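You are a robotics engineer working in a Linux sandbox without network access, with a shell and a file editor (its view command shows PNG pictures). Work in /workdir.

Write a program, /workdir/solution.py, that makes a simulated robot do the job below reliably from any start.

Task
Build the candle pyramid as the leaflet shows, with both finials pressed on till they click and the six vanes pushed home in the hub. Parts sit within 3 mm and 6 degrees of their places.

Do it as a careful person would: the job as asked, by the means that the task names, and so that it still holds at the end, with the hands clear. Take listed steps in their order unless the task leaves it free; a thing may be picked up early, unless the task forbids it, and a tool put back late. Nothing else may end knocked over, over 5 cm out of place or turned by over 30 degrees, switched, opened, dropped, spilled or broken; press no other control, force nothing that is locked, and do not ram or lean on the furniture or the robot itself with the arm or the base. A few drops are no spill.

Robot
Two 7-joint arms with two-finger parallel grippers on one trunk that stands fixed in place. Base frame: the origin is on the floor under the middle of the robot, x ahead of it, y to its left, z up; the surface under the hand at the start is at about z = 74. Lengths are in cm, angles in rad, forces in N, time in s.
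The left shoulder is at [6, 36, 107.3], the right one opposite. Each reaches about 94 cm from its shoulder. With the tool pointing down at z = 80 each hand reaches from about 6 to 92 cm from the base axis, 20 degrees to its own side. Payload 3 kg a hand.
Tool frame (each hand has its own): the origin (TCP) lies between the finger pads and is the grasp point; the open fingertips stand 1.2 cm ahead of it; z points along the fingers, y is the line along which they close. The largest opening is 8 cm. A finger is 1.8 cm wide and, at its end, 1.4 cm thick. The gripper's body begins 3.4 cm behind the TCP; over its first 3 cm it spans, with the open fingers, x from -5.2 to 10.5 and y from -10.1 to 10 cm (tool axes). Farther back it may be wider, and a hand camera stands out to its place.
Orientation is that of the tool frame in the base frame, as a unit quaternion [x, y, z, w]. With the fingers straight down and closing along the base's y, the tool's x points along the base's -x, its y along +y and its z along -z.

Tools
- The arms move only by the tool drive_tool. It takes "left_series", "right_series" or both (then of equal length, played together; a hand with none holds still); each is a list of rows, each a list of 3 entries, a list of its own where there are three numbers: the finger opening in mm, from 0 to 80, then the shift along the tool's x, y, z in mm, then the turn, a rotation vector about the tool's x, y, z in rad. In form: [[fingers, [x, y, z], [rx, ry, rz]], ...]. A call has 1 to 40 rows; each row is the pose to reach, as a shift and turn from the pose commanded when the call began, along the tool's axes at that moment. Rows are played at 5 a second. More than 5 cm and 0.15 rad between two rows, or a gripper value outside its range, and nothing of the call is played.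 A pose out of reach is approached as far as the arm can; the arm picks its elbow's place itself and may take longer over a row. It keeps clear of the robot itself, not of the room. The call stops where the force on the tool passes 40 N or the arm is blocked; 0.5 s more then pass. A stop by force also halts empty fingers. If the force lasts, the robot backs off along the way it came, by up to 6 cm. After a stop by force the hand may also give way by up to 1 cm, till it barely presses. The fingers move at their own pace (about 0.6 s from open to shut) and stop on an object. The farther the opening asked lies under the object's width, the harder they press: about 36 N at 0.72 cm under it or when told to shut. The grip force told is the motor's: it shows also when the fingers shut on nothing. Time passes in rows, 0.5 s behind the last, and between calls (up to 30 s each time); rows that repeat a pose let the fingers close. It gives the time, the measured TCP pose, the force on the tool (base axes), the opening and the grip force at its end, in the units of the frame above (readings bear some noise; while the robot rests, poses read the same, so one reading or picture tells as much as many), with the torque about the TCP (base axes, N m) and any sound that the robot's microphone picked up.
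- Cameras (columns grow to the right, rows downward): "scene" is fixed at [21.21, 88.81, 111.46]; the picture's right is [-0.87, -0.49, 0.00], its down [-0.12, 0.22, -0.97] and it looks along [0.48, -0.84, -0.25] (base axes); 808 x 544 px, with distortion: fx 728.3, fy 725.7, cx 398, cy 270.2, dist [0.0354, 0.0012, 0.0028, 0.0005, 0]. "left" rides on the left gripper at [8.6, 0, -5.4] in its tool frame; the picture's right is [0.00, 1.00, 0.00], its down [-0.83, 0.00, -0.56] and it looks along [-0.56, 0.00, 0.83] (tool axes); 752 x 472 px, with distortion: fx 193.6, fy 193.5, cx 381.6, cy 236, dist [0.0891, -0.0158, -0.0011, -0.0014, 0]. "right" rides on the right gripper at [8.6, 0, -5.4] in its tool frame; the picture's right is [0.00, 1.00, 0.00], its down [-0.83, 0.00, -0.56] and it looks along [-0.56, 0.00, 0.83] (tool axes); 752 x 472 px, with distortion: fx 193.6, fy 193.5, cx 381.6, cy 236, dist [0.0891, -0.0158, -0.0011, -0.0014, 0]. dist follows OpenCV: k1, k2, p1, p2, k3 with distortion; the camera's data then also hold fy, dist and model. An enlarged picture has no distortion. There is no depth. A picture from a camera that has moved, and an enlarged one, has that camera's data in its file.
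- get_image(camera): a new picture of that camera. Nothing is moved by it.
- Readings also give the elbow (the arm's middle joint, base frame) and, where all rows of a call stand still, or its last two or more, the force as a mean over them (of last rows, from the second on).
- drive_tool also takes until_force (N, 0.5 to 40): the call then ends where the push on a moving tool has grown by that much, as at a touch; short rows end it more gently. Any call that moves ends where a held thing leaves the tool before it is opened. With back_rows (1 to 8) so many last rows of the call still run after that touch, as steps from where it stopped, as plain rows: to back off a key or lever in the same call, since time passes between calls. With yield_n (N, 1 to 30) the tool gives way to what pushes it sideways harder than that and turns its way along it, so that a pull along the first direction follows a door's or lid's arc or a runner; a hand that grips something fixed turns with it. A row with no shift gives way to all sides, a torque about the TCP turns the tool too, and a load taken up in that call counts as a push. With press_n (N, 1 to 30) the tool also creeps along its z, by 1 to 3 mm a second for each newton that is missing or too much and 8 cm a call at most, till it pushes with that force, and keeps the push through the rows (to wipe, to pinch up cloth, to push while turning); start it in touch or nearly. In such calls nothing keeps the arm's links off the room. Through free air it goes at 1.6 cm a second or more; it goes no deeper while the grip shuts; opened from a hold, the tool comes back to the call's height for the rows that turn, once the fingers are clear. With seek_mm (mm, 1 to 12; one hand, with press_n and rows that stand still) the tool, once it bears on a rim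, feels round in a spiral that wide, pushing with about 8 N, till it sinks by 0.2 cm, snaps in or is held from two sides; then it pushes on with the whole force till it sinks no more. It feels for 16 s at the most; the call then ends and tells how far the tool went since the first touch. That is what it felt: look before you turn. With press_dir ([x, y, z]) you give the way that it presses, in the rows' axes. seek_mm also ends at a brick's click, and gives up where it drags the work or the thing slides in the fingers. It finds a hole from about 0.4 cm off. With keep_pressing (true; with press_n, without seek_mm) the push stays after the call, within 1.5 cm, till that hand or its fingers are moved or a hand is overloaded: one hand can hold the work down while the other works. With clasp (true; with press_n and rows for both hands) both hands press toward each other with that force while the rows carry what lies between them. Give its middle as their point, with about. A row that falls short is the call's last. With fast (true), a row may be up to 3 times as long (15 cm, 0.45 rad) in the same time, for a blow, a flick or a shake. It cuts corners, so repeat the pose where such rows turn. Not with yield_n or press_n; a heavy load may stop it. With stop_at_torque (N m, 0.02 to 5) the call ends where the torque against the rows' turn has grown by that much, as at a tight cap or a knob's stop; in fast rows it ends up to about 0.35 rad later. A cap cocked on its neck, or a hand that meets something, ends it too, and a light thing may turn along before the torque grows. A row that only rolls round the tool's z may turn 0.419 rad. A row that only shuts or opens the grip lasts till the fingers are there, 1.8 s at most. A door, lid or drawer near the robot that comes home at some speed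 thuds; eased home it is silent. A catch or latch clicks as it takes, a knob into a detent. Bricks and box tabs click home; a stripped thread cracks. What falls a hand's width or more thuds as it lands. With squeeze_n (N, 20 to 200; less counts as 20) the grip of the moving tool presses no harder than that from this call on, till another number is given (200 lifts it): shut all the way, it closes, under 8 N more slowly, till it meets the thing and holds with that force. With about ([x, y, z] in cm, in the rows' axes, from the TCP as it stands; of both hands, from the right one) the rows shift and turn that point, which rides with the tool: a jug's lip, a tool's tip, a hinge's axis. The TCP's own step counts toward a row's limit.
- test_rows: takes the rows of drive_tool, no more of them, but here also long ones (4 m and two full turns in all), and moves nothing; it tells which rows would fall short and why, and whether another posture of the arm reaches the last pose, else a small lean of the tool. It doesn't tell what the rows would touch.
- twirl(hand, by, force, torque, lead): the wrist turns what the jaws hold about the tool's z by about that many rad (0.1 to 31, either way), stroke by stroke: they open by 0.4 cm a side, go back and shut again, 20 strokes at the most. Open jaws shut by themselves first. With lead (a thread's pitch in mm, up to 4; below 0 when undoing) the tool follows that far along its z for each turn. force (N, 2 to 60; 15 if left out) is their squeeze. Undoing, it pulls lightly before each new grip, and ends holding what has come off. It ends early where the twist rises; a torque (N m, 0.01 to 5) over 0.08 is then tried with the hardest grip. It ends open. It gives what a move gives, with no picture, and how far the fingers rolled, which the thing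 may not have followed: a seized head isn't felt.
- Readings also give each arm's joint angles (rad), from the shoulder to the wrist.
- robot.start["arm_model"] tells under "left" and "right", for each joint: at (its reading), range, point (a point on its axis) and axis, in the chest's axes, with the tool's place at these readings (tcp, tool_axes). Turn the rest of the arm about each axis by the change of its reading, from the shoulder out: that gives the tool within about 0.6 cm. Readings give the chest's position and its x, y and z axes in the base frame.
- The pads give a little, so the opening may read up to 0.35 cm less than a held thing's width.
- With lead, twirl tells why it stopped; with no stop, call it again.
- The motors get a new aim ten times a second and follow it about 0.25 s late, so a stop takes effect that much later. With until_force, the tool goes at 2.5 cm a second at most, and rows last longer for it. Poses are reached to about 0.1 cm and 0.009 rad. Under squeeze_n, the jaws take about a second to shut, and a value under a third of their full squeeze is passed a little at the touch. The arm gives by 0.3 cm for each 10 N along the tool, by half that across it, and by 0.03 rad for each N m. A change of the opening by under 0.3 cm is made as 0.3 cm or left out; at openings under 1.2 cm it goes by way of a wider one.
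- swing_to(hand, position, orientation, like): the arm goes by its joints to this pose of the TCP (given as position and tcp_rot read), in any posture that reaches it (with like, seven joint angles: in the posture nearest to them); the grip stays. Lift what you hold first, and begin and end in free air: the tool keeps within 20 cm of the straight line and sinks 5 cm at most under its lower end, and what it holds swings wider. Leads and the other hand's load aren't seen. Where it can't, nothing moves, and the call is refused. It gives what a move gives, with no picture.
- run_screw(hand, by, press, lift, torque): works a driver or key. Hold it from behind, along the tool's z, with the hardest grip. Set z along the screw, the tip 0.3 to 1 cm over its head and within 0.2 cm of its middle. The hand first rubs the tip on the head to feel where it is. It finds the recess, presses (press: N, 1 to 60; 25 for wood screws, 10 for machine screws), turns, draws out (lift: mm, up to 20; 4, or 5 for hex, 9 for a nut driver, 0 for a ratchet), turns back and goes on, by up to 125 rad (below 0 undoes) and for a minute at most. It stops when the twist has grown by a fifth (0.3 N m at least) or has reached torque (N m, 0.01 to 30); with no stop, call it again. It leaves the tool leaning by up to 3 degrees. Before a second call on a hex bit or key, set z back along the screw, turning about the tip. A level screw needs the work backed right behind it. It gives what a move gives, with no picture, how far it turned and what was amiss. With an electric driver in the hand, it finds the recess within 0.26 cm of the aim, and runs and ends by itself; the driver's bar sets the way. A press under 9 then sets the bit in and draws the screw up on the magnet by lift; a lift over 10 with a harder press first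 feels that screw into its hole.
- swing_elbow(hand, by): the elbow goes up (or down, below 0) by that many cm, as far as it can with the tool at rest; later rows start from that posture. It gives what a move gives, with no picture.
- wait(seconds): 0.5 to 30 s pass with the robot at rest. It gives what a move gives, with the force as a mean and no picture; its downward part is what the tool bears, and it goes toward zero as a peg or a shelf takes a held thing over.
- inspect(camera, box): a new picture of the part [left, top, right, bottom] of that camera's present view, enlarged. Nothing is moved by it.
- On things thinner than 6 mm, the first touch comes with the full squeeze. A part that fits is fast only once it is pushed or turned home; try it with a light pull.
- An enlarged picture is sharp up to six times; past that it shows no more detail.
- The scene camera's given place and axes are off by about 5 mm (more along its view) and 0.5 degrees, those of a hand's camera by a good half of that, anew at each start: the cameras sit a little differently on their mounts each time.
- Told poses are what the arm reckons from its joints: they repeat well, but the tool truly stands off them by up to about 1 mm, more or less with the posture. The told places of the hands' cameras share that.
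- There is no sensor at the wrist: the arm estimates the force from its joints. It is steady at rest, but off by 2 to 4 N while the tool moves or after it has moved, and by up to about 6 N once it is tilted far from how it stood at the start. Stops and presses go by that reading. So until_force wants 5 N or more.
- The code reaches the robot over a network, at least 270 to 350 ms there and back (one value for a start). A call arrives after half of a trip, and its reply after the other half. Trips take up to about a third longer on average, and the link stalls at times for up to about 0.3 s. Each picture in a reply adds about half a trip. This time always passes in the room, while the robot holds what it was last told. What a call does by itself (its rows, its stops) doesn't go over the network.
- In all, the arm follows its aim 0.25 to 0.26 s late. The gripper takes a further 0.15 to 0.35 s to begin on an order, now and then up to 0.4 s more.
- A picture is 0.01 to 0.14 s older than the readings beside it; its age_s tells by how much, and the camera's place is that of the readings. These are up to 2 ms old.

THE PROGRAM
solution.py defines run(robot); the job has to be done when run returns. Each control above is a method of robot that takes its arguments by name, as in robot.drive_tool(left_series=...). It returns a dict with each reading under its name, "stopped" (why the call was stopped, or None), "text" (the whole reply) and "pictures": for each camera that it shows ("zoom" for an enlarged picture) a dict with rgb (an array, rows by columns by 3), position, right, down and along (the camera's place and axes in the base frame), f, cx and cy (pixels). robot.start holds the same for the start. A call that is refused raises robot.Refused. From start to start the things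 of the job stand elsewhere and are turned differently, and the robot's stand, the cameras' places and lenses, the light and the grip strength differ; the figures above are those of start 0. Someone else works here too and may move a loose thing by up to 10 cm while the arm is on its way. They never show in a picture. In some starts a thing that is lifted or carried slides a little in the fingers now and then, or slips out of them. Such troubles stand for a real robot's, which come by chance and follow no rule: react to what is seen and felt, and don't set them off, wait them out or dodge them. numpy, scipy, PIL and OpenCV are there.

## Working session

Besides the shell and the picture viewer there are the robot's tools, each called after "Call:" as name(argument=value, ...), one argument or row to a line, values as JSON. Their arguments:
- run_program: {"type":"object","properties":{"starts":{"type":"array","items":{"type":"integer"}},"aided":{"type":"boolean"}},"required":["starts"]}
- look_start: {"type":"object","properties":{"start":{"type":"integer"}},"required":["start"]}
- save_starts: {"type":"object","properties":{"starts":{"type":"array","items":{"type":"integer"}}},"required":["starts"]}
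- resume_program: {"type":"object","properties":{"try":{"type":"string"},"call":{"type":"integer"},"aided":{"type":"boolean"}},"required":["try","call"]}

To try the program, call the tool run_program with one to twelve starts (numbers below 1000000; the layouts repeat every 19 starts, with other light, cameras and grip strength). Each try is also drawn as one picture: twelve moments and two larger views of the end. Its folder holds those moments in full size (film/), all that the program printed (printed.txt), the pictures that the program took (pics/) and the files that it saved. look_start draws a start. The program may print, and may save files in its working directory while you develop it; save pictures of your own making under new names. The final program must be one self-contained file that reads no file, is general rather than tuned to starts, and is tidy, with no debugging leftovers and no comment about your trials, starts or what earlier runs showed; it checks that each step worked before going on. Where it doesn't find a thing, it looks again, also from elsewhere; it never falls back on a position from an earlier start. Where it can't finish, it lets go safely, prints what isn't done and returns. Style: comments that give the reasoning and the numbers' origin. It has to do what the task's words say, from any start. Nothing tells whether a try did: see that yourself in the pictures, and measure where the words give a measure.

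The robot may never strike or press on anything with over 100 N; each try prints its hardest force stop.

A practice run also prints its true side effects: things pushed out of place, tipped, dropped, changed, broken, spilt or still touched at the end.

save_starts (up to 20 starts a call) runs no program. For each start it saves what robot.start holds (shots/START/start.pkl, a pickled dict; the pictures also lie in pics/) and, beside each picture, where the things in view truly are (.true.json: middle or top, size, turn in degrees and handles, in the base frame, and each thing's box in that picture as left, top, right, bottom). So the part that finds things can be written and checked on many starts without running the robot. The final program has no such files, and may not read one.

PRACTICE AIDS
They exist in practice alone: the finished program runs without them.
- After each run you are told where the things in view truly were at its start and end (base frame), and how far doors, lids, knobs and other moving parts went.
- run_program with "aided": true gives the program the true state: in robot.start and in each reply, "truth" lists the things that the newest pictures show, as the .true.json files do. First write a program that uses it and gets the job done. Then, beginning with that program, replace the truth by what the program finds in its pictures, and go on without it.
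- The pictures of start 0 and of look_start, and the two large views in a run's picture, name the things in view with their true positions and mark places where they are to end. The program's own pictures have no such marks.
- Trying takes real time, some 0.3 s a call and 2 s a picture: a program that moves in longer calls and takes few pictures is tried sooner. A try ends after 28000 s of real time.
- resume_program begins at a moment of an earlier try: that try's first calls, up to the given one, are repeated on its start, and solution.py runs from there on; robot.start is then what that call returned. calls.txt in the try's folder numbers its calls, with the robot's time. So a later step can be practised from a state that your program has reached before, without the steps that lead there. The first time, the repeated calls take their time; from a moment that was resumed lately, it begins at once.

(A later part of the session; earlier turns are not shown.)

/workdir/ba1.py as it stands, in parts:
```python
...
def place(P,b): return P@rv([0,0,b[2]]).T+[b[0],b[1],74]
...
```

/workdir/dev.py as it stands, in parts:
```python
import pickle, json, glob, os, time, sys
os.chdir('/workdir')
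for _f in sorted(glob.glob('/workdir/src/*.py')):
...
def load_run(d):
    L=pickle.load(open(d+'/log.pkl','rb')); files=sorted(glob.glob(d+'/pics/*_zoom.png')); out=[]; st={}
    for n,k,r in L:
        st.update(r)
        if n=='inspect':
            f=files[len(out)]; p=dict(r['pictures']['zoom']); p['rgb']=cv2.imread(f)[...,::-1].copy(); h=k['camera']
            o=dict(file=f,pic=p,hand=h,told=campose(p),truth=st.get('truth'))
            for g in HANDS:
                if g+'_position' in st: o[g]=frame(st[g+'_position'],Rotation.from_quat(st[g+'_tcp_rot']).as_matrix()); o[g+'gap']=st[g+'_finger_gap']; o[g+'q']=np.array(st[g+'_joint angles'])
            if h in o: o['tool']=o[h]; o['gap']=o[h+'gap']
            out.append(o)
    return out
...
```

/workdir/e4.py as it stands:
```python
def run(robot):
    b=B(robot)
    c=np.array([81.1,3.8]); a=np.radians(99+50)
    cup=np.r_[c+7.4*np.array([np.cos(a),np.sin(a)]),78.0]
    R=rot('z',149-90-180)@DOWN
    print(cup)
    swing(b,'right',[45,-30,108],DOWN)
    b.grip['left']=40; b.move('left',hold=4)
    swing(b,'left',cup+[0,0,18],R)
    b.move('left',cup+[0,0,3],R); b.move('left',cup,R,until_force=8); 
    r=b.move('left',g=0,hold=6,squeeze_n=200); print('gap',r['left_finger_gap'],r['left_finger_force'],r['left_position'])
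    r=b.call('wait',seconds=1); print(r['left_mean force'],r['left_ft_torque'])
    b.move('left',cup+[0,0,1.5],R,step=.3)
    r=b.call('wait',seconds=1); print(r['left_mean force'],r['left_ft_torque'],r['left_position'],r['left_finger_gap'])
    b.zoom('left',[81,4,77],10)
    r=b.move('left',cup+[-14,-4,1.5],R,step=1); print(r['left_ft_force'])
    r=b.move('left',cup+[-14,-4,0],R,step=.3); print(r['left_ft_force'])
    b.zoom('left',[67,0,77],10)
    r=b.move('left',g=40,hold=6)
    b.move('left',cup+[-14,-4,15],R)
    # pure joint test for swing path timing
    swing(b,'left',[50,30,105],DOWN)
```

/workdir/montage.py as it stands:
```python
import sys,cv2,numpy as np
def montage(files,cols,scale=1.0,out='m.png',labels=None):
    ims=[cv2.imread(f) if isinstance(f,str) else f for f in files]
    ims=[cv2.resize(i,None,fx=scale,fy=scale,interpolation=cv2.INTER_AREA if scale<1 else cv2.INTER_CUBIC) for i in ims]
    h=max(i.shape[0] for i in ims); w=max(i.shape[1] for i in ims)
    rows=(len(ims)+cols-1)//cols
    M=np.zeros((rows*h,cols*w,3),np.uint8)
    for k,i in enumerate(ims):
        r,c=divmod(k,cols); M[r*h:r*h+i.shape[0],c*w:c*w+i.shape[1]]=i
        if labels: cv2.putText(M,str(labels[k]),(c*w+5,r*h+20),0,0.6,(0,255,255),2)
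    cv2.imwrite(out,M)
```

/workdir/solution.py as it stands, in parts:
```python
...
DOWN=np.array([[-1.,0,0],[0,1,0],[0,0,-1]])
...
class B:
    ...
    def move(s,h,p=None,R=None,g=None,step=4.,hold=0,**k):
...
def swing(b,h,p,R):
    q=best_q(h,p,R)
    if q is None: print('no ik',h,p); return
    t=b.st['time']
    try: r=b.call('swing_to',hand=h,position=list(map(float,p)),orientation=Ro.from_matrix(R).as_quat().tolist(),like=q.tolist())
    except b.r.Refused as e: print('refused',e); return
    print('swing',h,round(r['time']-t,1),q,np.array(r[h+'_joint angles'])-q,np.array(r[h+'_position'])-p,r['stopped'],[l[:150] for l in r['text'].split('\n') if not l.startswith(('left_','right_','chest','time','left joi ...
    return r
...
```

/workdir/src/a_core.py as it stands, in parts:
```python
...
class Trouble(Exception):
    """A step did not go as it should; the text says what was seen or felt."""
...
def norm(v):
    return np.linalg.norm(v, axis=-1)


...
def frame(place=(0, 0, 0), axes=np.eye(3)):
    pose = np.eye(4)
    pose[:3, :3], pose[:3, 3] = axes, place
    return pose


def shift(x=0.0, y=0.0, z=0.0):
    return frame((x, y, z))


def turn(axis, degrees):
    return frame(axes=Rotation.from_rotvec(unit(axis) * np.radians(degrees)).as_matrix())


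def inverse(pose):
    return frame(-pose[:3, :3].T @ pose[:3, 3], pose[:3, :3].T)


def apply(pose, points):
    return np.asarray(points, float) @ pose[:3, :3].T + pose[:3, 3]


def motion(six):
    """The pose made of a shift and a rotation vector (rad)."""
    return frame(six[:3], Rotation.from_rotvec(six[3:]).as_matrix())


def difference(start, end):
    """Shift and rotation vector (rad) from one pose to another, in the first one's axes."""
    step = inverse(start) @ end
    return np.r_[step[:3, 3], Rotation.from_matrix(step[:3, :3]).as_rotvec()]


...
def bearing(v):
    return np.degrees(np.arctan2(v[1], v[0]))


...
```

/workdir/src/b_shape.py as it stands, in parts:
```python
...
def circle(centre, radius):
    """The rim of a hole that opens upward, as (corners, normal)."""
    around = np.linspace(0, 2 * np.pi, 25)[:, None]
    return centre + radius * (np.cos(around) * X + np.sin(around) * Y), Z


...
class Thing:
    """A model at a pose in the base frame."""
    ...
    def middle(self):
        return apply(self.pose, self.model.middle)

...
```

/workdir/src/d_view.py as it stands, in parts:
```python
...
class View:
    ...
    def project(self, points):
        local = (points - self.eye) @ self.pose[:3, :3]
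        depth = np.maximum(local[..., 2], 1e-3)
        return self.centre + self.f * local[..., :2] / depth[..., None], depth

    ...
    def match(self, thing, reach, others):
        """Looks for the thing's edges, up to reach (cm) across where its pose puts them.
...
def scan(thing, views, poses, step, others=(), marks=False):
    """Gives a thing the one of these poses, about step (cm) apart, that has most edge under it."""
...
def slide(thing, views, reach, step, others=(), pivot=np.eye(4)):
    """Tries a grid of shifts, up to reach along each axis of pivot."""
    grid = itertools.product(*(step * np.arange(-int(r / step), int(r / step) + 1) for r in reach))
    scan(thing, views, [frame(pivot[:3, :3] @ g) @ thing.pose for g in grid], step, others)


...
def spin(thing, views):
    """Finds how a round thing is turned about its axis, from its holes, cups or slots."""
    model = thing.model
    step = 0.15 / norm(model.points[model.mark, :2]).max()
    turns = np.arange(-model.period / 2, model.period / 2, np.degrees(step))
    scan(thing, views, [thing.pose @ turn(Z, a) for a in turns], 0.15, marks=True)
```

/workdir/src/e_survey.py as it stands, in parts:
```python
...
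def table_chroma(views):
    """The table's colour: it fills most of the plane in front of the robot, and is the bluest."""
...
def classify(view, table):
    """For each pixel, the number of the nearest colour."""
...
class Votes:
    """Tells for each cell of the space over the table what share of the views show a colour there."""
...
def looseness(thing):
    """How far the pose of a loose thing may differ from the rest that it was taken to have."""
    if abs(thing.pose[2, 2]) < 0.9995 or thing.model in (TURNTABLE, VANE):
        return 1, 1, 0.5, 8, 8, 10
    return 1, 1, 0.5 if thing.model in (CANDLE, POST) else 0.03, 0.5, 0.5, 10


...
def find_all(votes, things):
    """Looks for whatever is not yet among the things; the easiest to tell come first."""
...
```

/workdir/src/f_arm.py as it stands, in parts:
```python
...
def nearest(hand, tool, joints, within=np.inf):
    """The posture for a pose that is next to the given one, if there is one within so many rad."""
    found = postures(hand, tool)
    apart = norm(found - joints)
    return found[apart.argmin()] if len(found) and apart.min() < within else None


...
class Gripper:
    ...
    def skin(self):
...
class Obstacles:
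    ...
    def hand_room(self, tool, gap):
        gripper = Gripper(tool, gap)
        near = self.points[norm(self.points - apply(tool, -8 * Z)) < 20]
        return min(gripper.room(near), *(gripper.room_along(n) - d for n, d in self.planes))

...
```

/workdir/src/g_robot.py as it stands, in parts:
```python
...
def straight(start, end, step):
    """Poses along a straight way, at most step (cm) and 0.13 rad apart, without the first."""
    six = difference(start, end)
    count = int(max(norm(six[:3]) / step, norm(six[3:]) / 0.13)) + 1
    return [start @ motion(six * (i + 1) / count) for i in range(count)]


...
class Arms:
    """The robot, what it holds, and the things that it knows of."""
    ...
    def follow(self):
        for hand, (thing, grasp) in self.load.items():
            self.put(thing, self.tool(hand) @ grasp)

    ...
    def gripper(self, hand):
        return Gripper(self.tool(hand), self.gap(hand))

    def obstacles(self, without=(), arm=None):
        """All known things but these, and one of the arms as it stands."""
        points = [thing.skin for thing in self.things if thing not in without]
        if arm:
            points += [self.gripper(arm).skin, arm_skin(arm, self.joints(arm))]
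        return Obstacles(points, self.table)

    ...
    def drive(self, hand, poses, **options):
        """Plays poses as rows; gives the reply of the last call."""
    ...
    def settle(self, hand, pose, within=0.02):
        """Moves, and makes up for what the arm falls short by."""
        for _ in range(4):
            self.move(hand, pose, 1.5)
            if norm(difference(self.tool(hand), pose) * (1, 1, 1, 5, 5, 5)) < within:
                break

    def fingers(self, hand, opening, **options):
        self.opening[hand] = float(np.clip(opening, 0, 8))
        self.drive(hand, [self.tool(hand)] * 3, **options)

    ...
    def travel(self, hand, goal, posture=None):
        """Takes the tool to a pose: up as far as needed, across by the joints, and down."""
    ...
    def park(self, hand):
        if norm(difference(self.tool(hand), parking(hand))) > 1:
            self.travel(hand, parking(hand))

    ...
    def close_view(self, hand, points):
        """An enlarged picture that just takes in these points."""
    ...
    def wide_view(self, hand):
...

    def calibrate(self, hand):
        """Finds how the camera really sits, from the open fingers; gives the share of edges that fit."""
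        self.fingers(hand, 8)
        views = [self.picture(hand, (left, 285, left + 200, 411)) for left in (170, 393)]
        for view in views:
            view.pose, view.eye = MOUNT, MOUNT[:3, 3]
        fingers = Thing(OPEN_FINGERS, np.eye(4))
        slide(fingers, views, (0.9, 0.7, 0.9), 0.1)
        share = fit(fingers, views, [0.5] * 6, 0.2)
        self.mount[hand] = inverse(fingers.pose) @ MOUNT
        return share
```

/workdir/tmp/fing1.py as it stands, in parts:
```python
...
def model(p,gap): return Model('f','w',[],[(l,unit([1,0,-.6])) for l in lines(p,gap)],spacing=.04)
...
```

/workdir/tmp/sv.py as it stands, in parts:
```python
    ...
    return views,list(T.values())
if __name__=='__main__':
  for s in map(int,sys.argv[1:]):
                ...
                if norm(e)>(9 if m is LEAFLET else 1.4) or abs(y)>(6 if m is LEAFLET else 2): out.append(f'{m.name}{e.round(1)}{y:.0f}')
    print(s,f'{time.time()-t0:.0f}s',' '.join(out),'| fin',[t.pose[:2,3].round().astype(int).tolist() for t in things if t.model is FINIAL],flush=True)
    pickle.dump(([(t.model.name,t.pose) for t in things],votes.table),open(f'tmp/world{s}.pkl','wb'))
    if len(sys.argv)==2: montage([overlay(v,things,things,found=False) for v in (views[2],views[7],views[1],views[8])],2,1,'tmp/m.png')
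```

```bash
cd /workdir; cat > src/h_plan.py <<'E'


# ---------------------------------------------------------------- choosing grasps

# Points of each part that the middle of the pads may take, the best first. They lie on straight
# stretches, where a pad touches along a line and the part cannot swivel.
HOLDS = {
    BASE: [cup + 3.45 * Z for cup in CUPS],
    TURNTABLE: [14.2 * Z, 11 * Z, 6.4 * Z],
    TREE: [2.3 * Z, 3.4 * Z],
    CANDLE: [4 * Z, 3.1 * Z],
    POST: [11.2 * Z, 4.6 * Z],
    CROSSBAR: [x * X + 1.05 * Z for x in (2.8, -2.8, 1.4, -1.4)],  # the spindle comes up at 0
    FINIAL: [1.1 * Z, 1.4 * Z],
    HUB: [1.35 * Z, 1.8 * Z],
    VANE: [6.6 * X, 5.6 * X],
}
PAD = 0.3  # the middle of the pads lies this far ahead of the TCP
SPARE = 0.5  # each finger opens this far beyond the part
APPROACH = 5  # a grasp begins this far back along the fingers, where the camera sees the part well


class Place:
    """Where a part is to go: a pose on its seat (or in the room), and how deep it slides in."""

    def __init__(self, model, seat, local, depth=0.0, turns=None):
        self.model, self.seat, self.local, self.depth = model, seat, local, depth
        self.out = X if model is VANE and seat else np.linalg.solve(local[:3, :3], Z)  # in the part's axes
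        turns = range(0, 360, model.period or 20) if turns is None else turns
        self.turns = [turn(self.out, a) for a in turns]  # all of these look alike, or will do
        self.part = None

    @property
    def pose(self):
        return self.seat.pose @ self.local if self.seat else self.local

    def above(self, height, turned=np.eye(4)):
        """The part's pose when it has this far still to go."""
        return self.pose @ turned @ frame(height * self.out)


def span(model, grip):
    """The width of a part between the pads."""
    x, y, z = apply(inverse(grip), model.points).T
    between = (abs(x) < 0.85) & (abs(z - PAD) < 0.85) & (abs(y) < 3.2)
    return 2 * abs(y[between]).max(initial=0)


def grips(model):
    """(cost, hold, tilt): the tool is at hold @ turn about z @ tilt in the part's frame.

    A positive pitch leans the hand with its camera on top. A part that lies on the table may have
    to be taken nearer to the fingertips.
    """
    found = []
    for (rank, hold), pitch, aside in itertools.product(
            enumerate(HOLDS[model]), np.arange(-90, 91, 7.5), (0, 0.35, 0.6)):
        if (abs(pitch) > 40 or not (aside or pitch % 15)) and (model is not BASE or abs(pitch) < 40):
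            tilt = shift(x=aside * np.sign(pitch)) @ turn(Y, pitch) @ DOWN @ shift(z=-PAD)
            cost = abs(pitch) / 25 + 4 * aside + (0 if model is BASE else rank / 2)
            found.append((cost, hold, tilt))
    return sorted(found, key=lambda grip: grip[0])


def spins(part, hold):
    """The turns about its z at which the fingers can close on a part."""
    if part.model is BASE:  # closing toward its middle, the pads bear its weight squarely
        return [bearing(hold) + 90, bearing(hold) - 90]
    if not part.model.round:
        return [0, 180]
    return range(0, 360, 20)


def way_out(part):
    """A part leaves a rack along its own axis, and anything else straight up."""
    return part.pose[:3, 2] if part.pose[2, 2] > 0.99 else Z


class Planner:
    """Weighs the ways to take one part and to bring it to its place."""

    def __init__(self, arms, part, place):
        self.part, self.place = part, place
        self.others = arms.obstacles([part])
        self.everything = arms.obstacles()
        self.known = {}

    def ease(self, hand, tool, onward, room):
        """(cost, posture) for a pose that the hand fits at with this much room."""
        key = hand, (tool.round(1) + 0).tobytes()
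        if key not in self.known:
            self.known[key] = self.others.posture(hand, tool, onward)
        cost, joints = self.known[key]
        return cost + 4 * max(0.6 - room, 0), joints

    def taking(self, grip):
        """(tool, the poses before and after it, room for the hand)."""
        tool, gap = self.part.pose @ grip, span(self.part.model, grip) + 2 * SPARE
        onward = [tool @ shift(z=-APPROACH), frame(2.5 * way_out(self.part)) @ tool]
        room = self.everything.hand_room(tool, gap)
        if room > 0:
            room = min(room, *(self.everything.hand_room(tool @ shift(z=-z), gap) for z in (1.5, 3, 5)),
                       self.others.hand_room(onward[1], gap - 2 * SPARE))
        return tool, onward, room

    def placing(self, grip, turned):
        tool, gap = self.place.above(0, turned) @ grip, span(self.part.model, grip)
        key = (tool.round(1) + 0).tobytes()
        if key not in self.known:
            hovers = [self.place.above(h, turned) @ grip for h in np.linspace(0, self.place.depth + 2, 4)[1:]]
            room = self.others.hand_room(tool, gap + 2 * SPARE)
            if room > 0:
                room = min(room, *(self.others.hand_room(hover, gap) for hover in hovers),
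                           *(self.others.hand_room(tool @ shift(z=-z), gap + 2 * SPARE) for z in (2, 4)))
            self.known[key] = tool, [hovers[-1], tool @ shift(z=-4)], room
        return self.known[key]

    def best_turn(self, hand, grip):
        """(cost, turn, posture) of the easiest way to place the part with this grip."""
        best = np.inf, None, None
        for turned in self.place.turns:
            tool, onward, room = self.placing(grip, turned)
            if room > 0:
                cost, joints = self.ease(hand, tool, onward, room)
                if cost < best[0]:
                    best = cost, turned, joints
        return best

    def best_grip(self, hands=HANDS):
        """(cost, hand, grip, posture at the part); the cost is infinite if there is none."""
        part, best = self.part, (np.inf, None, None, None)
        hands = [hand for hand in hands if norm(part.middle - SHOULDER[hand]) < 100]
        for cost, hold, tilt in grips(part.model):
            if cost + 4 > best[0]:  # two easy postures cost about 4 together
                break
            for spun in spins(part, hold):
                grip = frame(hold) @ turn(Z, spun) @ tilt
                tool, onward, room = self.taking(grip)
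                for hand in hands if room > 0 else ():
                    there = self.best_turn(hand, grip)[0]
                    if cost + there + 2 < best[0]:
                        here, joints = self.ease(hand, tool, onward, room)
                        if cost + here + there < best[0]:
                            best = cost + here + there, hand, grip, joints
        return best


def levelled(thing):
    """The same pose of a round thing, turned about its axis so that its y is level."""
    if not thing.model.round or thing.model.period or thing.pose[2, 2] > 0.999:
        return thing.pose
    return thing.pose @ turn(Z, bearing(thing.pose[2, :2]))


def building_site(arms, base):
    """(cost, place) of the best spot for the base: near both hands, with room for them all round."""
    points = arms.obstacles([base]).points
    spots = np.array([base.pose[:2, 3], *itertools.product(range(40, 63), range(-16, 17))], float)
    # A hand that takes a part needs some 8 cm beside it, and more if the part is tall.
    room = cKDTree(points[:, :2]).query(spots)[0] - 9.6
    room = np.minimum(room, spots[:, 0] - arms.table[0, 0] - 11)
    cost = (norm(spots - (50, 0)) / 6) ** 2 + ((8 - room).clip(0) / 2.5) ** 2
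    cost[1:] += 3 + 100 * (room[1:] < 1.5)  # moving it is worth it only for a clear gain
    return None if cost.argmin() == 0 else spots[cost.argmin()]
E
cat > src/i_job.py <<'E'


# ---------------------------------------------------------------- the job

# Poses (x, y, height over the table, turn) from which one hand sees its half of the table.
OUTLOOKS = [(40, 28, 31, 0), (55, 10, 31, 55), (68, 28, 30, 0), (60, 32, 31, -70), (58, 18, 31, -175)]

# For each part: the height of its origin on its seat, how deep it slides in, and the push it needs.
FITS = {
    TURNTABLE: (1.3, 1.6, 6), TREE: (2.22, 0.68, 6), CANDLE: (2.4, 1.4, 6), POST: (1.1, 1.3, 8),
    CROSSBAR: (12.9, 5.1, 8), FINIAL: (13.15, 0.95, 28), HUB: (15.25, 1.45, 8),
}


class Builder(Arms):
    """Takes the parts one by one, and checks each step by sight and touch."""

    # ---- finding things

    def wide_views(self, hand):
        self.park(OTHER[hand])
        views = []
        for x, y, height, yaw in OUTLOOKS:
            self.travel(hand, shift(x, y * SIDE[hand], TABLE + height) @ turn(Z, yaw * SIDE[hand]) @ DOWN)
            views.append(self.wide_view(hand))
        table = table_chroma(views)
        for view in views:
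            view.colours = classify(view, table)
        return views

    def survey(self):
        votes = Votes([view for hand in HANDS for view in self.wide_views(hand)])
        self.table = votes.table
        find_all(votes, self.things)

    def loose(self, model):
        return [thing for thing in self.things if thing.model is model and not thing.seat]

    def screens(self):
        return self.things + [self.gripper(hand) for hand in HANDS]

    def look_at(self, hand, part):
        """Measures a loose part from close by; False if it is not where it was."""
        reach = np.array(list(itertools.product((-1, 1), repeat=3)))
        views = [self.close_view(hand, (part.skin[::7, None] + reach).reshape(-1, 3))]
        seen = Thing(part.model, part.pose)
        screens = [screen for screen in self.screens() if screen is not part]
        slide(seen, views, (0.9, 0.9, 0), 0.15, screens)
        share = fit(seen, views, np.multiply(looseness(part), 0.5), 0.35, screens)
        note("look", part, views, seen, share)
        if share > 0.55:
            self.put(part, seen.pose)
        return share > 0.55

    def measure_load(self, hand, views):
        """Measures how a part sits in the fingers; gives the share of its edges that fit."""
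        (part, grasp), tool = self.load[hand], self.tool(hand)
        if self.gap(hand) < span(part.model, inverse(grasp)) / 2 - 0.1:
            raise Trouble(f"the {part.model.name} has slipped out of the fingers")
        screens = [screen for screen in self.screens() if screen is not part]
        seen = Thing(part.model, part.pose)
        pads = tool @ shift(z=PAD)
        share = fit(seen, views, (0.15, 0.03, 0.15, 1, 4, 1), 0.2, screens, pads)
        if share < 0.75:  # it may have slid or swivelled between the pads
            rival = Thing(part.model, part.pose)
            steps = np.arange(-1, 1.01, 0.2)
            scan(rival, views, [pads @ shift(x, 0, z) @ turn(Y, a) @ inverse(pads) @ part.pose
                                for x in steps for z in steps for a in range(-24, 25, 3)], 0.2, screens)
            rival_share = fit(rival, views, (0.3, 0.03, 0.3, 1, 6, 1), 0.3, screens, pads)
            if rival_share > share + 0.08:
                seen, share = rival, rival_share
        note("load", part, views, seen, share, pads)
        if share > 0.45:
            self.load[hand] = part, inverse(tool) @ seen.pose
            self.follow()
        return share

    def measure_seat(self, seat, views):
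        """Measures a piece of the pyramid; only the base can slide, and the others lean or turn."""
        screens = [screen for screen in self.screens() if screen is not seat]
        seen = Thing(seat.model, seat.pose)
        spread = {BASE: (0.3, 0.3, 0.08, 0.2, 0.2, 2), TURNTABLE: (0.08, 0.08, 0.06, 1, 1, 10),
                  HUB: (0.2, 0.2, 0.1, 1, 1, 5), CROSSBAR: (0.15, 0.15, 0.06, 0.3, 0.3, 1)
                  }.get(seat.model, (0.08, 0.08, 0.06, 0.7, 0.7, 0.1))
        share = fit(seen, views, spread, 0.35, screens)
        note("seat", seat, views, seen, share)
        if share > 0.5:
            self.put(seat, seen.pose)
        return share

    # ---- taking and fitting

    def take(self, hand, part, grip, posture):
        width = span(part.model, grip)
        self.park(OTHER[hand])
        self.fingers(hand, width + 2 * SPARE)
        ready = part.pose @ grip @ shift(z=-APPROACH)
        self.travel(hand, ready, nearest(hand, ready, posture))
        if not self.look_at(hand, part):
            self.things.remove(part)
            raise Trouble(f"the {part.model.name} is not where it was")
        self.move(hand, part.pose @ grip @ shift(z=-2))
        self.move(hand, part.pose @ grip, 0.7, until_force=10)
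        self.fingers(hand, 0, squeeze_n=35)
        note("gap", self.gap(hand), width, self.readings[hand + "_finger_force"])
        if not width - 0.45 < self.gap(hand) < width + 0.15:
            raise Trouble(f"the fingers shut to {self.gap(hand):.2f} cm, not on the {part.model.name}")
        self.load[hand] = part, inverse(self.tool(hand)) @ part.pose
        self.move(hand, frame(2.5 * way_out(part)) @ self.tool(hand), 1)
        views = [self.close_view(hand, part.skin)]
        if part.model in (TURNTABLE, HUB):
            spin(part, views)
            self.load[hand] = part, inverse(self.tool(hand)) @ part.pose
        self.measure_load(hand, views)

    def holding(self, hand, pose):
        """The tool's pose that gives the part in its fingers this pose."""
        return pose @ inverse(self.load[hand][1])

    def aim(self, hand, place, turned, height):
        """Brings the part to this height over its place, by pictures that show both."""
        part, seat = self.load[hand][0], place.seat
        for _ in range(4):
            near = seat.skin[norm(seat.skin - place.pose[:3, 3]) < (20 if seat.model is BASE else 9)]
            views = [self.close_view(hand, np.vstack([part.skin, near]))]
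            if self.measure_seat(seat, views) < 0.5:
                raise Trouble(f"the {seat.model.name} is not where it was")
            self.measure_load(hand, views)
            miss = difference(part.pose, place.above(height, turned))
            note("miss", miss)
            self.settle(hand, self.holding(hand, place.above(height, turned)))
            if norm(miss[:3]) < 0.08 and norm(miss[3:5]) < 0.03:
                break

    def push(self, hand, direction, force, seconds=1.6, **options):
        tool = self.tool(hand)
        return self.drive(hand, [tool] * int(5 * seconds), press_n=force,
                          press_dir=(direction @ tool[:3, :3]).tolist(), **options)

    def shortfall(self, place, part):
        """How far a part still has to go."""
        return apply(inverse(place.pose), part.pose[:3, 3]) @ place.out

    def bring(self, hand, place):
        part, grasp = self.load[hand]
        _, turned, posture = Planner(self, part, place).best_turn(hand, inverse(grasp))
        if turned is None:
            raise Trouble(f"the {part.model.name} cannot be placed as it is held")
        hover = self.holding(hand, place.above(place.depth + 2, turned))
        self.travel(hand, hover, nearest(hand, hover, posture))
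        if place.seat:
            self.aim(hand, place, turned, place.depth + 0.4)
        else:
            self.measure_load(hand, [self.close_view(hand, part.skin)])
        goal = self.holding(hand, place.above(-0.05, turned))
        reply = self.drive(hand, straight(self.tool(hand), goal, 0.25), until_force=8)
        note("down", self.shortfall(place, part), reply)
        if place.seat:
            reply = self.push(hand, -place.pose[:3, :3] @ place.out, FITS[part.model][2])
            note("push", self.shortfall(place, part), reply)
            if self.shortfall(place, part) > 0.5:
                raise Trouble(f"the {part.model.name} does not go in")
        self.let_go(hand)
        part.seat, place.part = place.seat, part
        self.look_at(hand, part)
        note("rest", difference(place.above(0, turned), part.pose))

    def let_go(self, hand):
        part, grasp = self.load.pop(hand)
        self.fingers(hand, span(part.model, inverse(grasp)) + 2 * SPARE)
        self.move(hand, self.tool(hand) @ shift(z=-4), 1.5)

    def fill(self, place):
        plans = []
        for part in self.loose(place.model):
            part.pose = levelled(part)
            plans.append((Planner(self, part, place).best_grip(), part))
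            if plans[-1][0][0] < np.inf:
                break
        (cost, hand, grip, posture), part = min(plans, key=lambda plan: plan[0][0])
        note("plan", part, cost, hand, grip)
        if hand is None:
            raise Trouble(f"no hand can bring the {place.model.name} to its place")
        self.take(hand, part, grip, posture)
        self.bring(hand, place)
        return part

    def on(self, seat, model, spot=np.zeros(3), yaw=0):
        height, depth, _ = FITS[model]
        return Place(model, seat, frame(spot + height * Z) @ turn(Z, yaw), depth)

    def build(self):
        for hand in HANDS:
            self.park(hand)
            note("calibrate", self.calibrate(hand))
        self.survey()
        base = self.loose(BASE)[0]
        site = building_site(self, base)
        if site is not None:
            self.fill(Place(BASE, None, shift(*site, TABLE), turns=range(0, 360, 20)))
        turntable = self.fill(self.on(base, TURNTABLE, yaw=90))
        for hole in TREE_HOLES:
            self.fill(self.on(turntable, TREE, hole))
        for cup in CUPS:
            self.fill(self.on(base, CANDLE, cup))
        posts = [self.fill(self.on(base, POST, hole)) for hole in POST_HOLES]
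        self.fill(self.on(base, CROSSBAR))
        for post in posts:
            self.fill(self.on(post, FINIAL))
        self.fill(self.on(turntable, HUB, yaw=30))


def run(robot):
    builder = Builder(robot)
    try:
        builder.build()
    except Trouble as trouble:
        print("Not done:", trouble)
E
cat > devtail.py <<'E'


import pickle as _pk, time as _tm, traceback as _tb
np.set_printoptions(precision=2, suppress=True, linewidth=220)
_B = []; _N = [0]; _LOG = open("dev.txt", "w"); _T0 = _tm.time()
_i0 = Arms.__init__
def _init(self, robot): _i0(self, robot); _B.append(self); self.ncalls = 0
Arms.__init__ = _init
def _state(b):
    ix = lambda t: b.things.index(t) if t in b.things else None
    return dict(things=[(t.model.name, t.pose, ix(t.seat)) for t in b.things], table=b.table, mount=b.mount, offset=b.offset, opening=b.opening,
                load={h: (ix(t), g) for h, (t, g) in b.load.items()}, readings={k: v for k, v in b.readings.items() if k not in ("pictures", "truth")})
def note(kind, *a):
    b = _B[-1]; out = []
    if kind in ("look", "load", "seat"):
        part, views, seen, share = a[:4]; _N[0] += 1
        ref = a[4] if len(a) > 4 else frame(part.pose[:3, 3])
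        d = motion(np.zeros(6)); ch = inverse(ref) @ seen.pose @ inverse(part.pose) @ ref; d = difference(np.eye(4), ch)
        out = [f"#{_N[0]}", part.model.name, f"{share:.2f}", d[:3], np.degrees(d[3:]).round(1)]
        v = views[0]; im = v.rgb[..., ::-1].copy()
        P, n, uv, c = v.match(seen, 0.06, [s for s in b.screens() if s is not part])
        for q in np.round(v.project(apply(seen.pose, P))[0]).astype(int): cv2.circle(im, (int(q[0]), int(q[1])), 1, (0, 255, 0), -1)
        cv2.putText(im, f"{_N[0]} {kind} {part.model.name} {share:.2f}", (5, 25), 0, .8, (0, 0, 255), 2)
        cv2.imwrite(f"o{_N[0]:03d}.jpg", im)
        _pk.dump(dict(kind=kind, state=_state(b), part=(part.model.name, part.pose), seen=seen.pose,
                      views=[dict(jpg=cv2.imencode(".png", v.rgb)[1], f=v.f, cx=v.centre[0], cy=v.centre[1], pose=v.pose) for v in views]), open(f"o{_N[0]:03d}.pkl", "wb"))
    elif kind == "plan":
        part, cost, hand, grip = a
        out = [part.model.name, part.middle.round(1), f"{cost:.1f}", hand] + ([] if grip is None else [grip[:3, 3], f"pitch {np.degrees(np.arctan2(grip[2,0], -grip[2,2])):.0f}"])
        _pk.dump(_state(b), open(f"state_{b.readings['time']:.1f}.pkl", "wb"))
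    else:
        for x in a:
            if isinstance(x, dict):
                extra = [l[:160] for l in x["text"].split("\n") if l and not l.startswith(("left_", "right_", "chest", "time", "left joints", "right joints"))]
                out += [x["stopped"], np.array(x["left_ft_force"]).round(), np.array(x["right_ft_force"]).round(), *extra]
            elif isinstance(x, np.ndarray) and x.shape == (6,): out += [x[:3], np.degrees(x[3:]).round(1)]
            elif isinstance(x, float): out.append(f"{x:.2f}")
            else: out.append(x)
    print(f"{b.readings['time']:.0f}", kind, *out, file=_LOG, flush=True)
_run = run
def run(robot):
    try: _run(robot)
    except Exception: print(_tb.format_exc()[-900:])
    note("end", _tm.time() - _T0, _tm.process_time()); _pk.dump(_state(_B[-1]), open("state_end.pkl", "wb"))
E
cat > build.sh <<'E'
cd /workdir
if [ "$1" = final ]; then cat src/*.py | grep -v '^\s*note(' | grep -v 'thing.merit' > solution.py; else cat src/*.py devtail.py $1 > solution.py; fi
python3 -m py_compile solution.py
E
cat > tmp/pl.py <<'E'
import sys; sys.path.insert(0,'/workdir')
from dev import *
import dev
dev.note=lambda *a:None
M={m.name:m for m in list(KIT)+list(FIXTURES)}
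class R: pass
def world(s):
    r=R(); r.start=pickle.load(open(f'shots/{s}/start.pkl','rb')); b=Builder(r)
    W,b.table=pickle.load(open(f'tmp/world{s}.pkl','rb')); b.things=[Thing(M[n],p) for n,p in W]; return b
if __name__=='__main__':
  for s in map(int,sys.argv[1:]):
    b=world(s); out=[]; t0=time.time()
    def fill(place):
        part=b.loose(place.model)[0]; part.pose=levelled(part); t=time.time(); P=Planner(b,part,place); cost,hand,grip,q=P.best_grip()
        if hand is None: out.append(f'!!{part.model.name}{part.middle[:2].round()}'); turned=np.eye(4)
        else:
            turned=P.best_turn(hand,grip)[1]; pitch=np.degrees(np.arctan2(grip[2,0],-grip[2,2]))
            out.append(f'{part.model.name[:2]}{hand[0].upper()}{cost:.0f}'+(f'/{pitch:.0f}' if abs(pitch)>1 else ''))
        b.put(part,place.above(0,turned)); part.seat=place.seat; return part
    base=b.loose(BASE)[0]; site=building_site(b,base)
    if site is not None: fill(Place(BASE,None,shift(*site,TABLE),turns=range(0,360,20)))
    tt=fill(b.on(base,TURNTABLE,yaw=90))
    for h in TREE_HOLES: fill(b.on(tt,TREE,h))
    for c in CUPS[:1]: fill(b.on(base,CANDLE,c))
    posts=[fill(b.on(base,POST,h)) for h in POST_HOLES]; fill(b.on(base,CROSSBAR))
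    for p in posts: fill(b.on(p,FINIAL))
    fill(b.on(tt,HUB,yaw=30))
    print(s,f'{time.time()-t0:.0f}s',base.pose[:2,3].round(),' '.join(out),flush=True)
E
export OMP_NUM_THREADS=1; (timeout 550 python3 tmp/pl.py 3 0 2 > tmp/o1.txt 2>&1 &  timeout 550 python3 tmp/pl.py 4 5 7 > tmp/o2.txt 2>&1; wait); tail -n 8 tmp/o1.txt tmp/o2.txt
```

```text
==> tmp/o1.txt <==
3 37s [52. -0.] tuL4 trL5/15 trL8/15 trL8/15 caL3 poL3 poL3 crR8 fiR7 fiR5 huR5
0 45s [46.  7.] baL6 tuL3 trL10/30 trL13/52 !!tree[61.  9.] caL5 poL4 poL3 !!crossbar[ 83. -24.] fiR4 fiR4 huR4
2 38s [57.  1.] tuL3 trL6/15 trL5/15 trL6/15 caL6/-15 poL4 poL3 crR7 fiR12/-83 !!finial[ 40. -29.] huR4

==> tmp/o2.txt <==
4 65s [ 50. -10.] baL7 tuL7/30 trL6/15 trL7/15 trR6/15 caL6/-15 poL5/-15 poL5/15 crR10 fiR7/-15 !!finial[ 68. -16.] huR5
5 56s [56.  0.] baL6 tuL3 trL6/15 !!tree[52. 13.] trL9/15 caL5/-15 poL3 poL3 crR7 fiL5 fiR5 huR5/-15
7 53s [51. -9.] baR5 tuR8/-45 trL6/15 trL6/15 trL8/15 caL4 poL5/-15 poL5/-15 crR9 !!finial[ 88. -18.] !!finial[ 89. -30.] huR5
```

```bash
cd /workdir; bash build.sh
```

```text
(no output)
```

Call:
run_program(
  starts=[3],
)

```text
start 3: the program ran to its end; ended at 609 s after 395 calls; force stops 1, the hardest at 40 N; side effects: none; picture: runs/010_start3/film.png
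truly, at the start (base frame, cm): candle pyramid base middle [51.7, -0.5, 75.9], turned -133.0 degrees; pyramid turntable middle [73.4, 8.0, 82.3], turned 54.0 degrees; little green tree middle [48.9, 37.9, 76.8], turned -50.0 degrees; little green tree middle [84.4, 12.5, 76.8], turned -140.0 degrees; little green tree middle [81.1, 38.1, 76.8], turned -103.0 degrees; red candle middle [56.4, 33.0, 77.7], turned -90.0 degrees; red candle middle [56.4, 28.0, 77.7], turned -90.0 degrees; red candle middle [56.4, 23.0, 77.7], turned -90.0 degrees; red candle middle [56.4, 18.0, 77.7], turned -90.0 degrees; pale pyramid post middle [73.5, 30.0, 82.5], turned -90.0 degrees; pale pyramid post middle [73.5, 35.0, 82.5], turned -90.0 degrees; pyramid crossbar middle [72.7, -29.5, 74.7], turned 169.0 degrees; fan hub middle [77.9, -17.7, 75.2], turned -70.0 degrees; fan vane middle [58.3, -18.0, 75.4], turned 0.0 degrees; fan vane middle [58.3, -23.0, 75.4], turned 0.0 degrees; fan vane middle [58.3, -28.0, 75.4], turned 0.0 degrees
truly, at the end (base frame, cm): candle pyramid base middle [51.7, -0.5, 75.9], turned -133.0 degrees; pyramid turntable middle [51.7, -0.5, 83.6], turned -13.0 degrees; little green tree middle [51.0, -3.7, 80.2], turned 167.0 degrees; little green tree middle [54.9, 0.5, 80.2], turned 120.0 degrees; little green tree middle [49.3, 1.8, 80.2], turned 12.0 degrees; red candle middle [50.8, 6.9, 79.3], turned 53.0 degrees; red candle middle [59.1, -0.8, 79.3], turned 39.0 degrees; red candle middle [44.3, -0.1, 79.3], turned -90.0 degrees; red candle middle [52.6, -7.8, 79.3], turned -52.0 degrees; pale pyramid post middle [56.5, 4.7, 82.1], turned -3.0 degrees; pale pyramid post middle [46.9, -5.6, 82.2], turned 97.0 degrees; pyramid crossbar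 middle [51.7, -0.5, 87.6], turned -133.0 degrees; fan hub middle [77.9, -17.7, 75.2], turned -70.0 degrees; fan vane middle [58.3, -18.0, 75.4], turned 0.0 degrees; fan vane middle [58.3, -23.0, 75.4], turned 0.0 degrees; fan vane middle [58.3, -28.0, 75.4], turned 0.0 degrees
Not done: the right hand fell short (None)
```

```bash
cd /workdir/runs/010_start3; grep -v "look\|miss" dev.txt | cut -c1-250 | awk 'NR<=22 || /push|rest|end/' | head -60; tail -32 dev.txt | cut -c1-250; tail -4 calls.txt | cut -c1-300
```

```text
4 calibrate 0.99
9 calibrate 0.98
47 plan turntable [73.4  8.  82.4] 3.6 left [-0.   0.  14.5] pitch -0
71 gap 0.59 0.60 26.10
73 load #2 turntable 0.92 [ 0.03  0.03 -0.05] [-0.  -0.1 -0.7]
77 seat #3 base 0.92 [-0.01 -0.01 -0.02] [ 0.  -0.1 -0. ]
77 load #4 turntable 0.89 [-0. -0. -0.] [-0.2 -0.  -0.7]
82 seat #5 base 0.94 [-0.02 -0.   -0.  ] [-0.  -0.1 -0. ]
82 load #6 turntable 0.87 [ 0.02 -0.   -0.  ] [-0.  -0.1 -0.3]
86 seat #7 base 0.94 [-0.    0.01  0.01] [-0. -0.  0.]
86 load #8 turntable 0.89 [0. 0. 0.] [-0.  -0.  -0.3]
94 down -0.05 None [-0.  0. -0.] [ 0.  3. -1.]
96 push -0.07 None [-2. -0.  7.] [ 0.  3. -1.]
100 rest [ 0.03 -0.07 -0.06] [-0.4 -0.3  1.4]
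100 plan tree [48.9 37.9 76.8] 5.3 left [0.08 0.   3.69] pitch 15
115 gap 1.72 1.90 26.00
116 load #11 tree 0.92 [0.5  0.04 0.17] [ 0.2 -2.1  0.4]
122 seat #12 turntable 0.88 [ 0.05 -0.    0.  ] [ 0.1 -0.  -0.4]
122 load #13 tree 0.91 [ 0. -0. -0.] [ 0.1 -0.2 -0. ]
127 seat #14 turntable 0.90 [0.   0.01 0.02] [ 0.  -0.1  0.1]
127 load #15 tree 0.95 [-0.01 -0.    0.01] [0.  0.3 0. ]
132 seat #16 turntable 0.88 [ 0.01 -0.01 -0.01] [-0.  0. -0.]
141 push -0.22 None [-2.  0.  6.] [ 1.  2. -0.]
145 rest [-0.02 -0.02 -0.22] [ 0.1  0.4 -5.1]
194 push -0.23 None [-1.  0.  6.] [ 0.  1. -0.] stops so far: 1, the hardest at 40 N
197 rest [ 0.03  0.01 -0.22] [ 0.  -0.1 -4.9]
252 push -0.24 None [-1.  3.  7.] [0. 2. 1.] stops so far: 1, the hardest at 40 N
256 rest [-0.03  0.13 -0.23] [ 0.1 -0.  -5.1]
299 push -0.05 None [-3.  1.  6.] [0. 2. 2.] stops so far: 1, the hardest at 40 N
302 rest [-0.01  0.03 -0.  ] [-0.   0.1 -0.3]
339 push 0.01 None [-2.  2.  7.] [-0.  2.  1.] stops so far: 1, the hardest at 40 N
343 rest [-0.13 -0.    0.07] [-0.1  0.1 -0.1]
388 push -0.03 None [-0. -2.  6.] [-1.  0.  1.] stops so far: 1, the hardest at 40 N
391 rest [-0.05  0.02  0.07] [ 0.1 -0.1  0.2]
436 push -0.01 None [-4.  3.  9.] [-1.  1.  1.] stops so far: 1, the hardest at 40 N
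439 rest [-0.1   0.02  0.08] [ 0.1  0.  -0.1]
473 push -0.06 None [-2. -1.  7.] [0. 1. 0.] stops so far: 1, the hardest at 40 N
477 rest [-0.02  0.03 -0.03] [0.  0.2 0.1]
518 push -0.04 None [-2.  0.  8.] [-0.  1.  1.] stops so far: 1, the hardest at 40 N
522 rest [-0.01  0.05 -0.01] [ 0.2 -0.1 -1.3]
561 push -0.01 None [-0. -1.  0.] [-0.  1.  8.] stops so far: 1, the hardest at 40 N
565 rest [-0.05  0.02 -0.  ] [ 0.  0. -0.]
605 push -0.07 None [ 0. -0. -0.] [ 0.  2. 27.] heard: snap stops so far: 1, the hardest at 40 N
609 end 585.14 62.29
509 miss [ 0.04 -0.01 -0.01] [-0.3 -0.  -0.1]
516 down -0.04 None [-1. -0.  2.] [-0.  1.  1.] stops so far: 1, the hardest at 40 N
518 push -0.04 None [-2.  0.  8.] [-0.  1.  1.] stops so far: 1, the hardest at 40 N
522 look #88 post 0.83 [-0.07  0.03  0.03] [ 0.1  0.1 -1.3]
522 rest [-0.01  0.05 -0.01] [ 0.2 -0.1 -1.3]
522 plan crossbar [ 72.7 -29.5  74.7] 6.7 right [2.8  0.   1.35] pitch -0
534 look #89 crossbar 0.98 [-0.02  0.04  0.01] [0.  0.  0.1]
540 gap 2.15 2.16 26.50
541 load #90 crossbar 0.95 [-0.02 -0.03  0.02] [0.  0.  0.3]
544 seat #91 base 0.88 [0.03 0.1  0.07] [ 0.  -0.  -0.1]
544 load #92 crossbar 0.95 [-0.  0. -0.] [-0.1 -0.  -0. ]
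544 miss [-0.02 -0.03 -1.62] [ 0.1 -0.   0. ]
549 seat #93 base 0.93 [-0.01  0.   -0.  ] [ 0. -0. -0.]
549 load #94 crossbar 0.95 [-0.  0. -0.] [-0.1  0.  -0. ]
549 miss [0.04 0.   0.05] [ 0.  0. -0.]
559 down -0.02 None [-0. -0.  0.] [0. 2. 2.] stops so far: 1, the hardest at 40 N
561 push -0.01 None [-0. -1.  0.] [-0.  1.  8.] stops so far: 1, the hardest at 40 N
565 look #95 crossbar 0.92 [-0.01 -0.01  0.01] [-0.   0.  -0.2]
565 rest [-0.05  0.02 -0.  ] [ 0.  0. -0.]
565 plan finial [71.3 -5.1 75. ] 6.3 right [-0.   0.   1.7] pitch -0
580 look #96 finial 0.98 [ 0.05 -0.03 -0.  ] [-0.  -0.  -1.6]
585 gap 1.62 1.75 26.30
587 load #97 finial 0.95 [-0.1  -0.04  0.07] [0.  0.6 0.1]
591 seat #98 post 0.98 [ 0.02 -0.    0.02] [0.  0.2 0. ]
591 load #99 finial 0.97 [ 0. -0. -0.] [ 0.2 -0.1  0. ]
591 miss [-0.04 -0.03 -1.57] [0.  0.4 0.1]
596 seat #100 post 1.00 [ 0.   -0.    0.01] [ 0.1 -0.   0. ]
596 load #101 finial 0.94 [0. 0. 0.] [-0.  0. -0.]
596 miss [ 0.02 -0.01 -0.01] [ 0.3 -0.4  0.1]
603 down 0.12 None [ 0. -0. -0.] [-0.  1.  3.] stops so far: 1, the hardest at 40 N
605 push -0.07 None [ 0. -0. -0.] [ 0.  2. 27.] heard: snap stops so far: 1, the hardest at 40 N
609 end 585.14 62.29
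392 602.6 s drive_tool
393 605.0 s drive_tool
394 607.5 s drive_tool
395 608.9 s drive_tool
```

View /workdir/runs/010_start3/film.png

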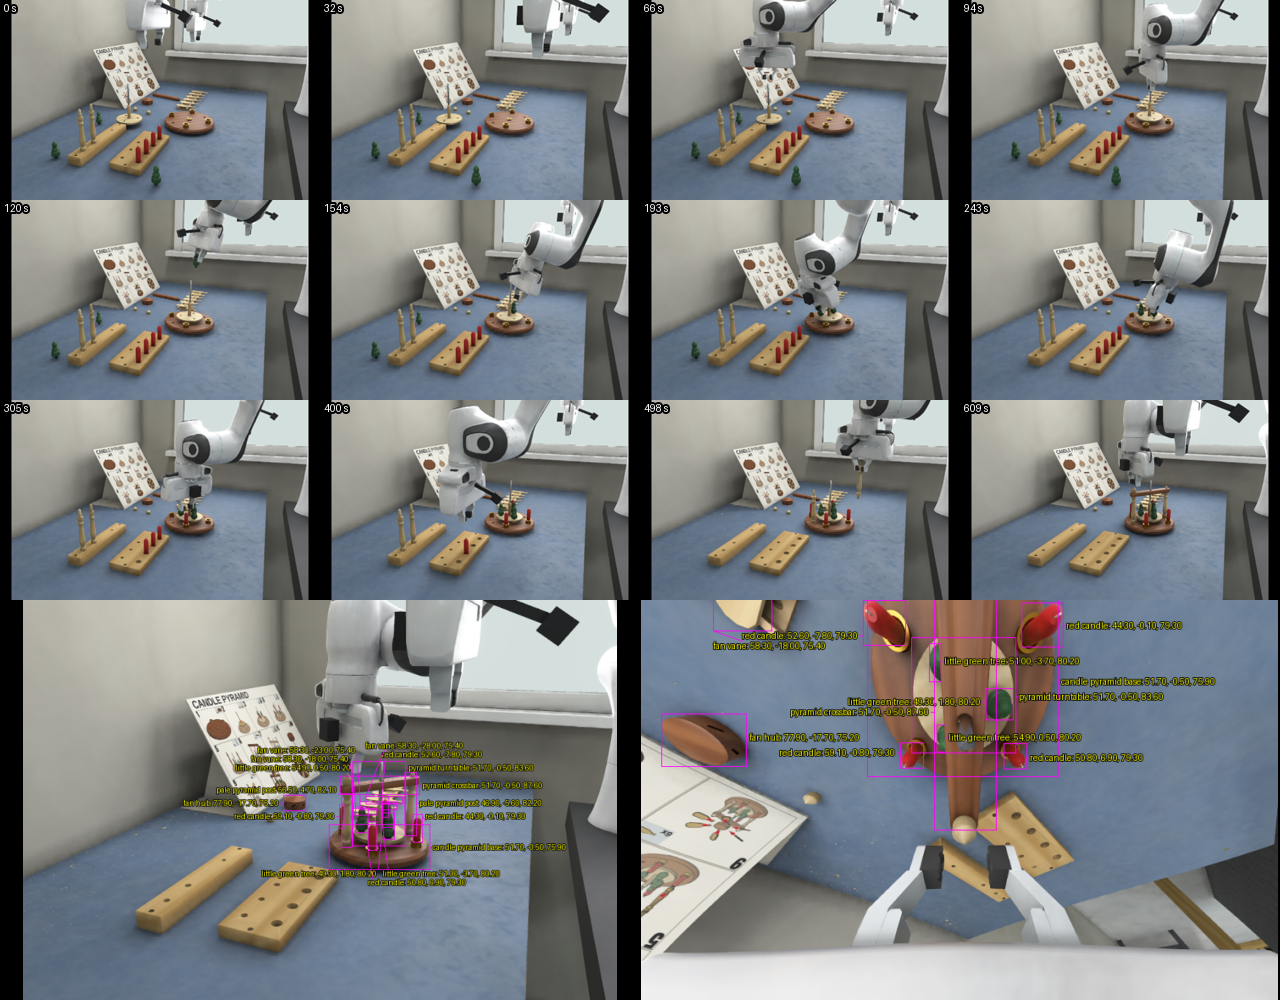

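```bash
cd /workdir/runs/010_start3; sed -n '14,20p;27,42p' dev.txt | cut -c1-200; awk '$2>144 && $2<176' calls.txt | cut -c1-200 | tr '\n' ';'; ls | grep -v "^o[0-9]\|state" ; cd ../..; python3 -c "
from montage import montage
montage([f'runs/010_start3/o{n:03d}.jpg' for n in (10,11,16,19,20,27)],3,.6,'tmp/m.png')"
```

```text
86 load #8 turntable 0.89 [0. 0. 0.] [-0.  -0.  -0.3]
86 miss [0.07 0.03 0.02] [ 0.2  0.1 -0. ]
94 down -0.05 None [-0.  0. -0.] [ 0.  3. -1.]
96 push -0.07 None [-2. -0.  7.] [ 0.  3. -1.]
100 look #9 turntable 0.88 [-0.13 -0.01  0.01] [-0.2  0.5  1.6]
100 rest [ 0.03 -0.07 -0.06] [-0.4 -0.3  1.4]
100 plan tree [48.9 37.9 76.8] 5.3 left [0.08 0.   3.69] pitch 15
127 seat #14 turntable 0.90 [0.   0.01 0.02] [ 0.  -0.1  0.1]
127 load #15 tree 0.95 [-0.01 -0.    0.01] [0.  0.3 0. ]
127 miss [ 0.09 -0.01  0.01] [-0.1 -0.3  0.3]
132 seat #16 turntable 0.88 [ 0.01 -0.01 -0.01] [-0.  0. -0.]
132 load #17 tree 0.94 [0. 0. 0.] [0.  0.1 0. ]
132 miss [ 0.03 -0.    0.  ] [-0.5 -0.2 -0.1]
138 down -0.06 None [-1. -0.  1.] [ 1.  2. -0.]
141 push -0.22 None [-2.  0.  6.] [ 1.  2. -0.]
145 look #18 tree 0.83 [0.01 0.11 0.01] [ 0.1 -0.2 -4.7]
145 rest [-0.02 -0.02 -0.22] [ 0.1  0.4 -5.1]
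145 plan tree [84.4 12.5 76.8] 8.0 left [-0.07  0.03  3.69] pitch 15
159 look #19 tree 0.92 [0.03 0.08 0.  ] [-0.1 -0.1  0.2]
164 gap 1.72 1.90 26.20
165 load #20 tree 0.96 [ 0.37 -0.04  0.05] [ 0.7 -1.9 -0.1]
175 seat #21 turntable 0.89 [ 0.05  0.03 -0.  ] [ 0.2 -0.2 -0.2]
175 load #22 tree 0.90 [-0.04 -0.01  0.03] [-0.   0.3 -0.1]
90 144.6 s drive_tool;91 144.9 s inspect;92 153.7 s drive_tool;93 155.8 s drive_tool;94 159.2 s swing_to;95 159.5 s inspect;96 160.8 s drive_tool;97 162.5 s drive_tool;98 163.9 s drive_tool;99 165.3 s drive_tool;100 165.7 s inspect;101 173.7 s swing_to;102 174.9 s drive_tool;103 175.2 s inspect;calls.txt
dev.txt
film
film.png
pics
printed.txt
solution.py
```

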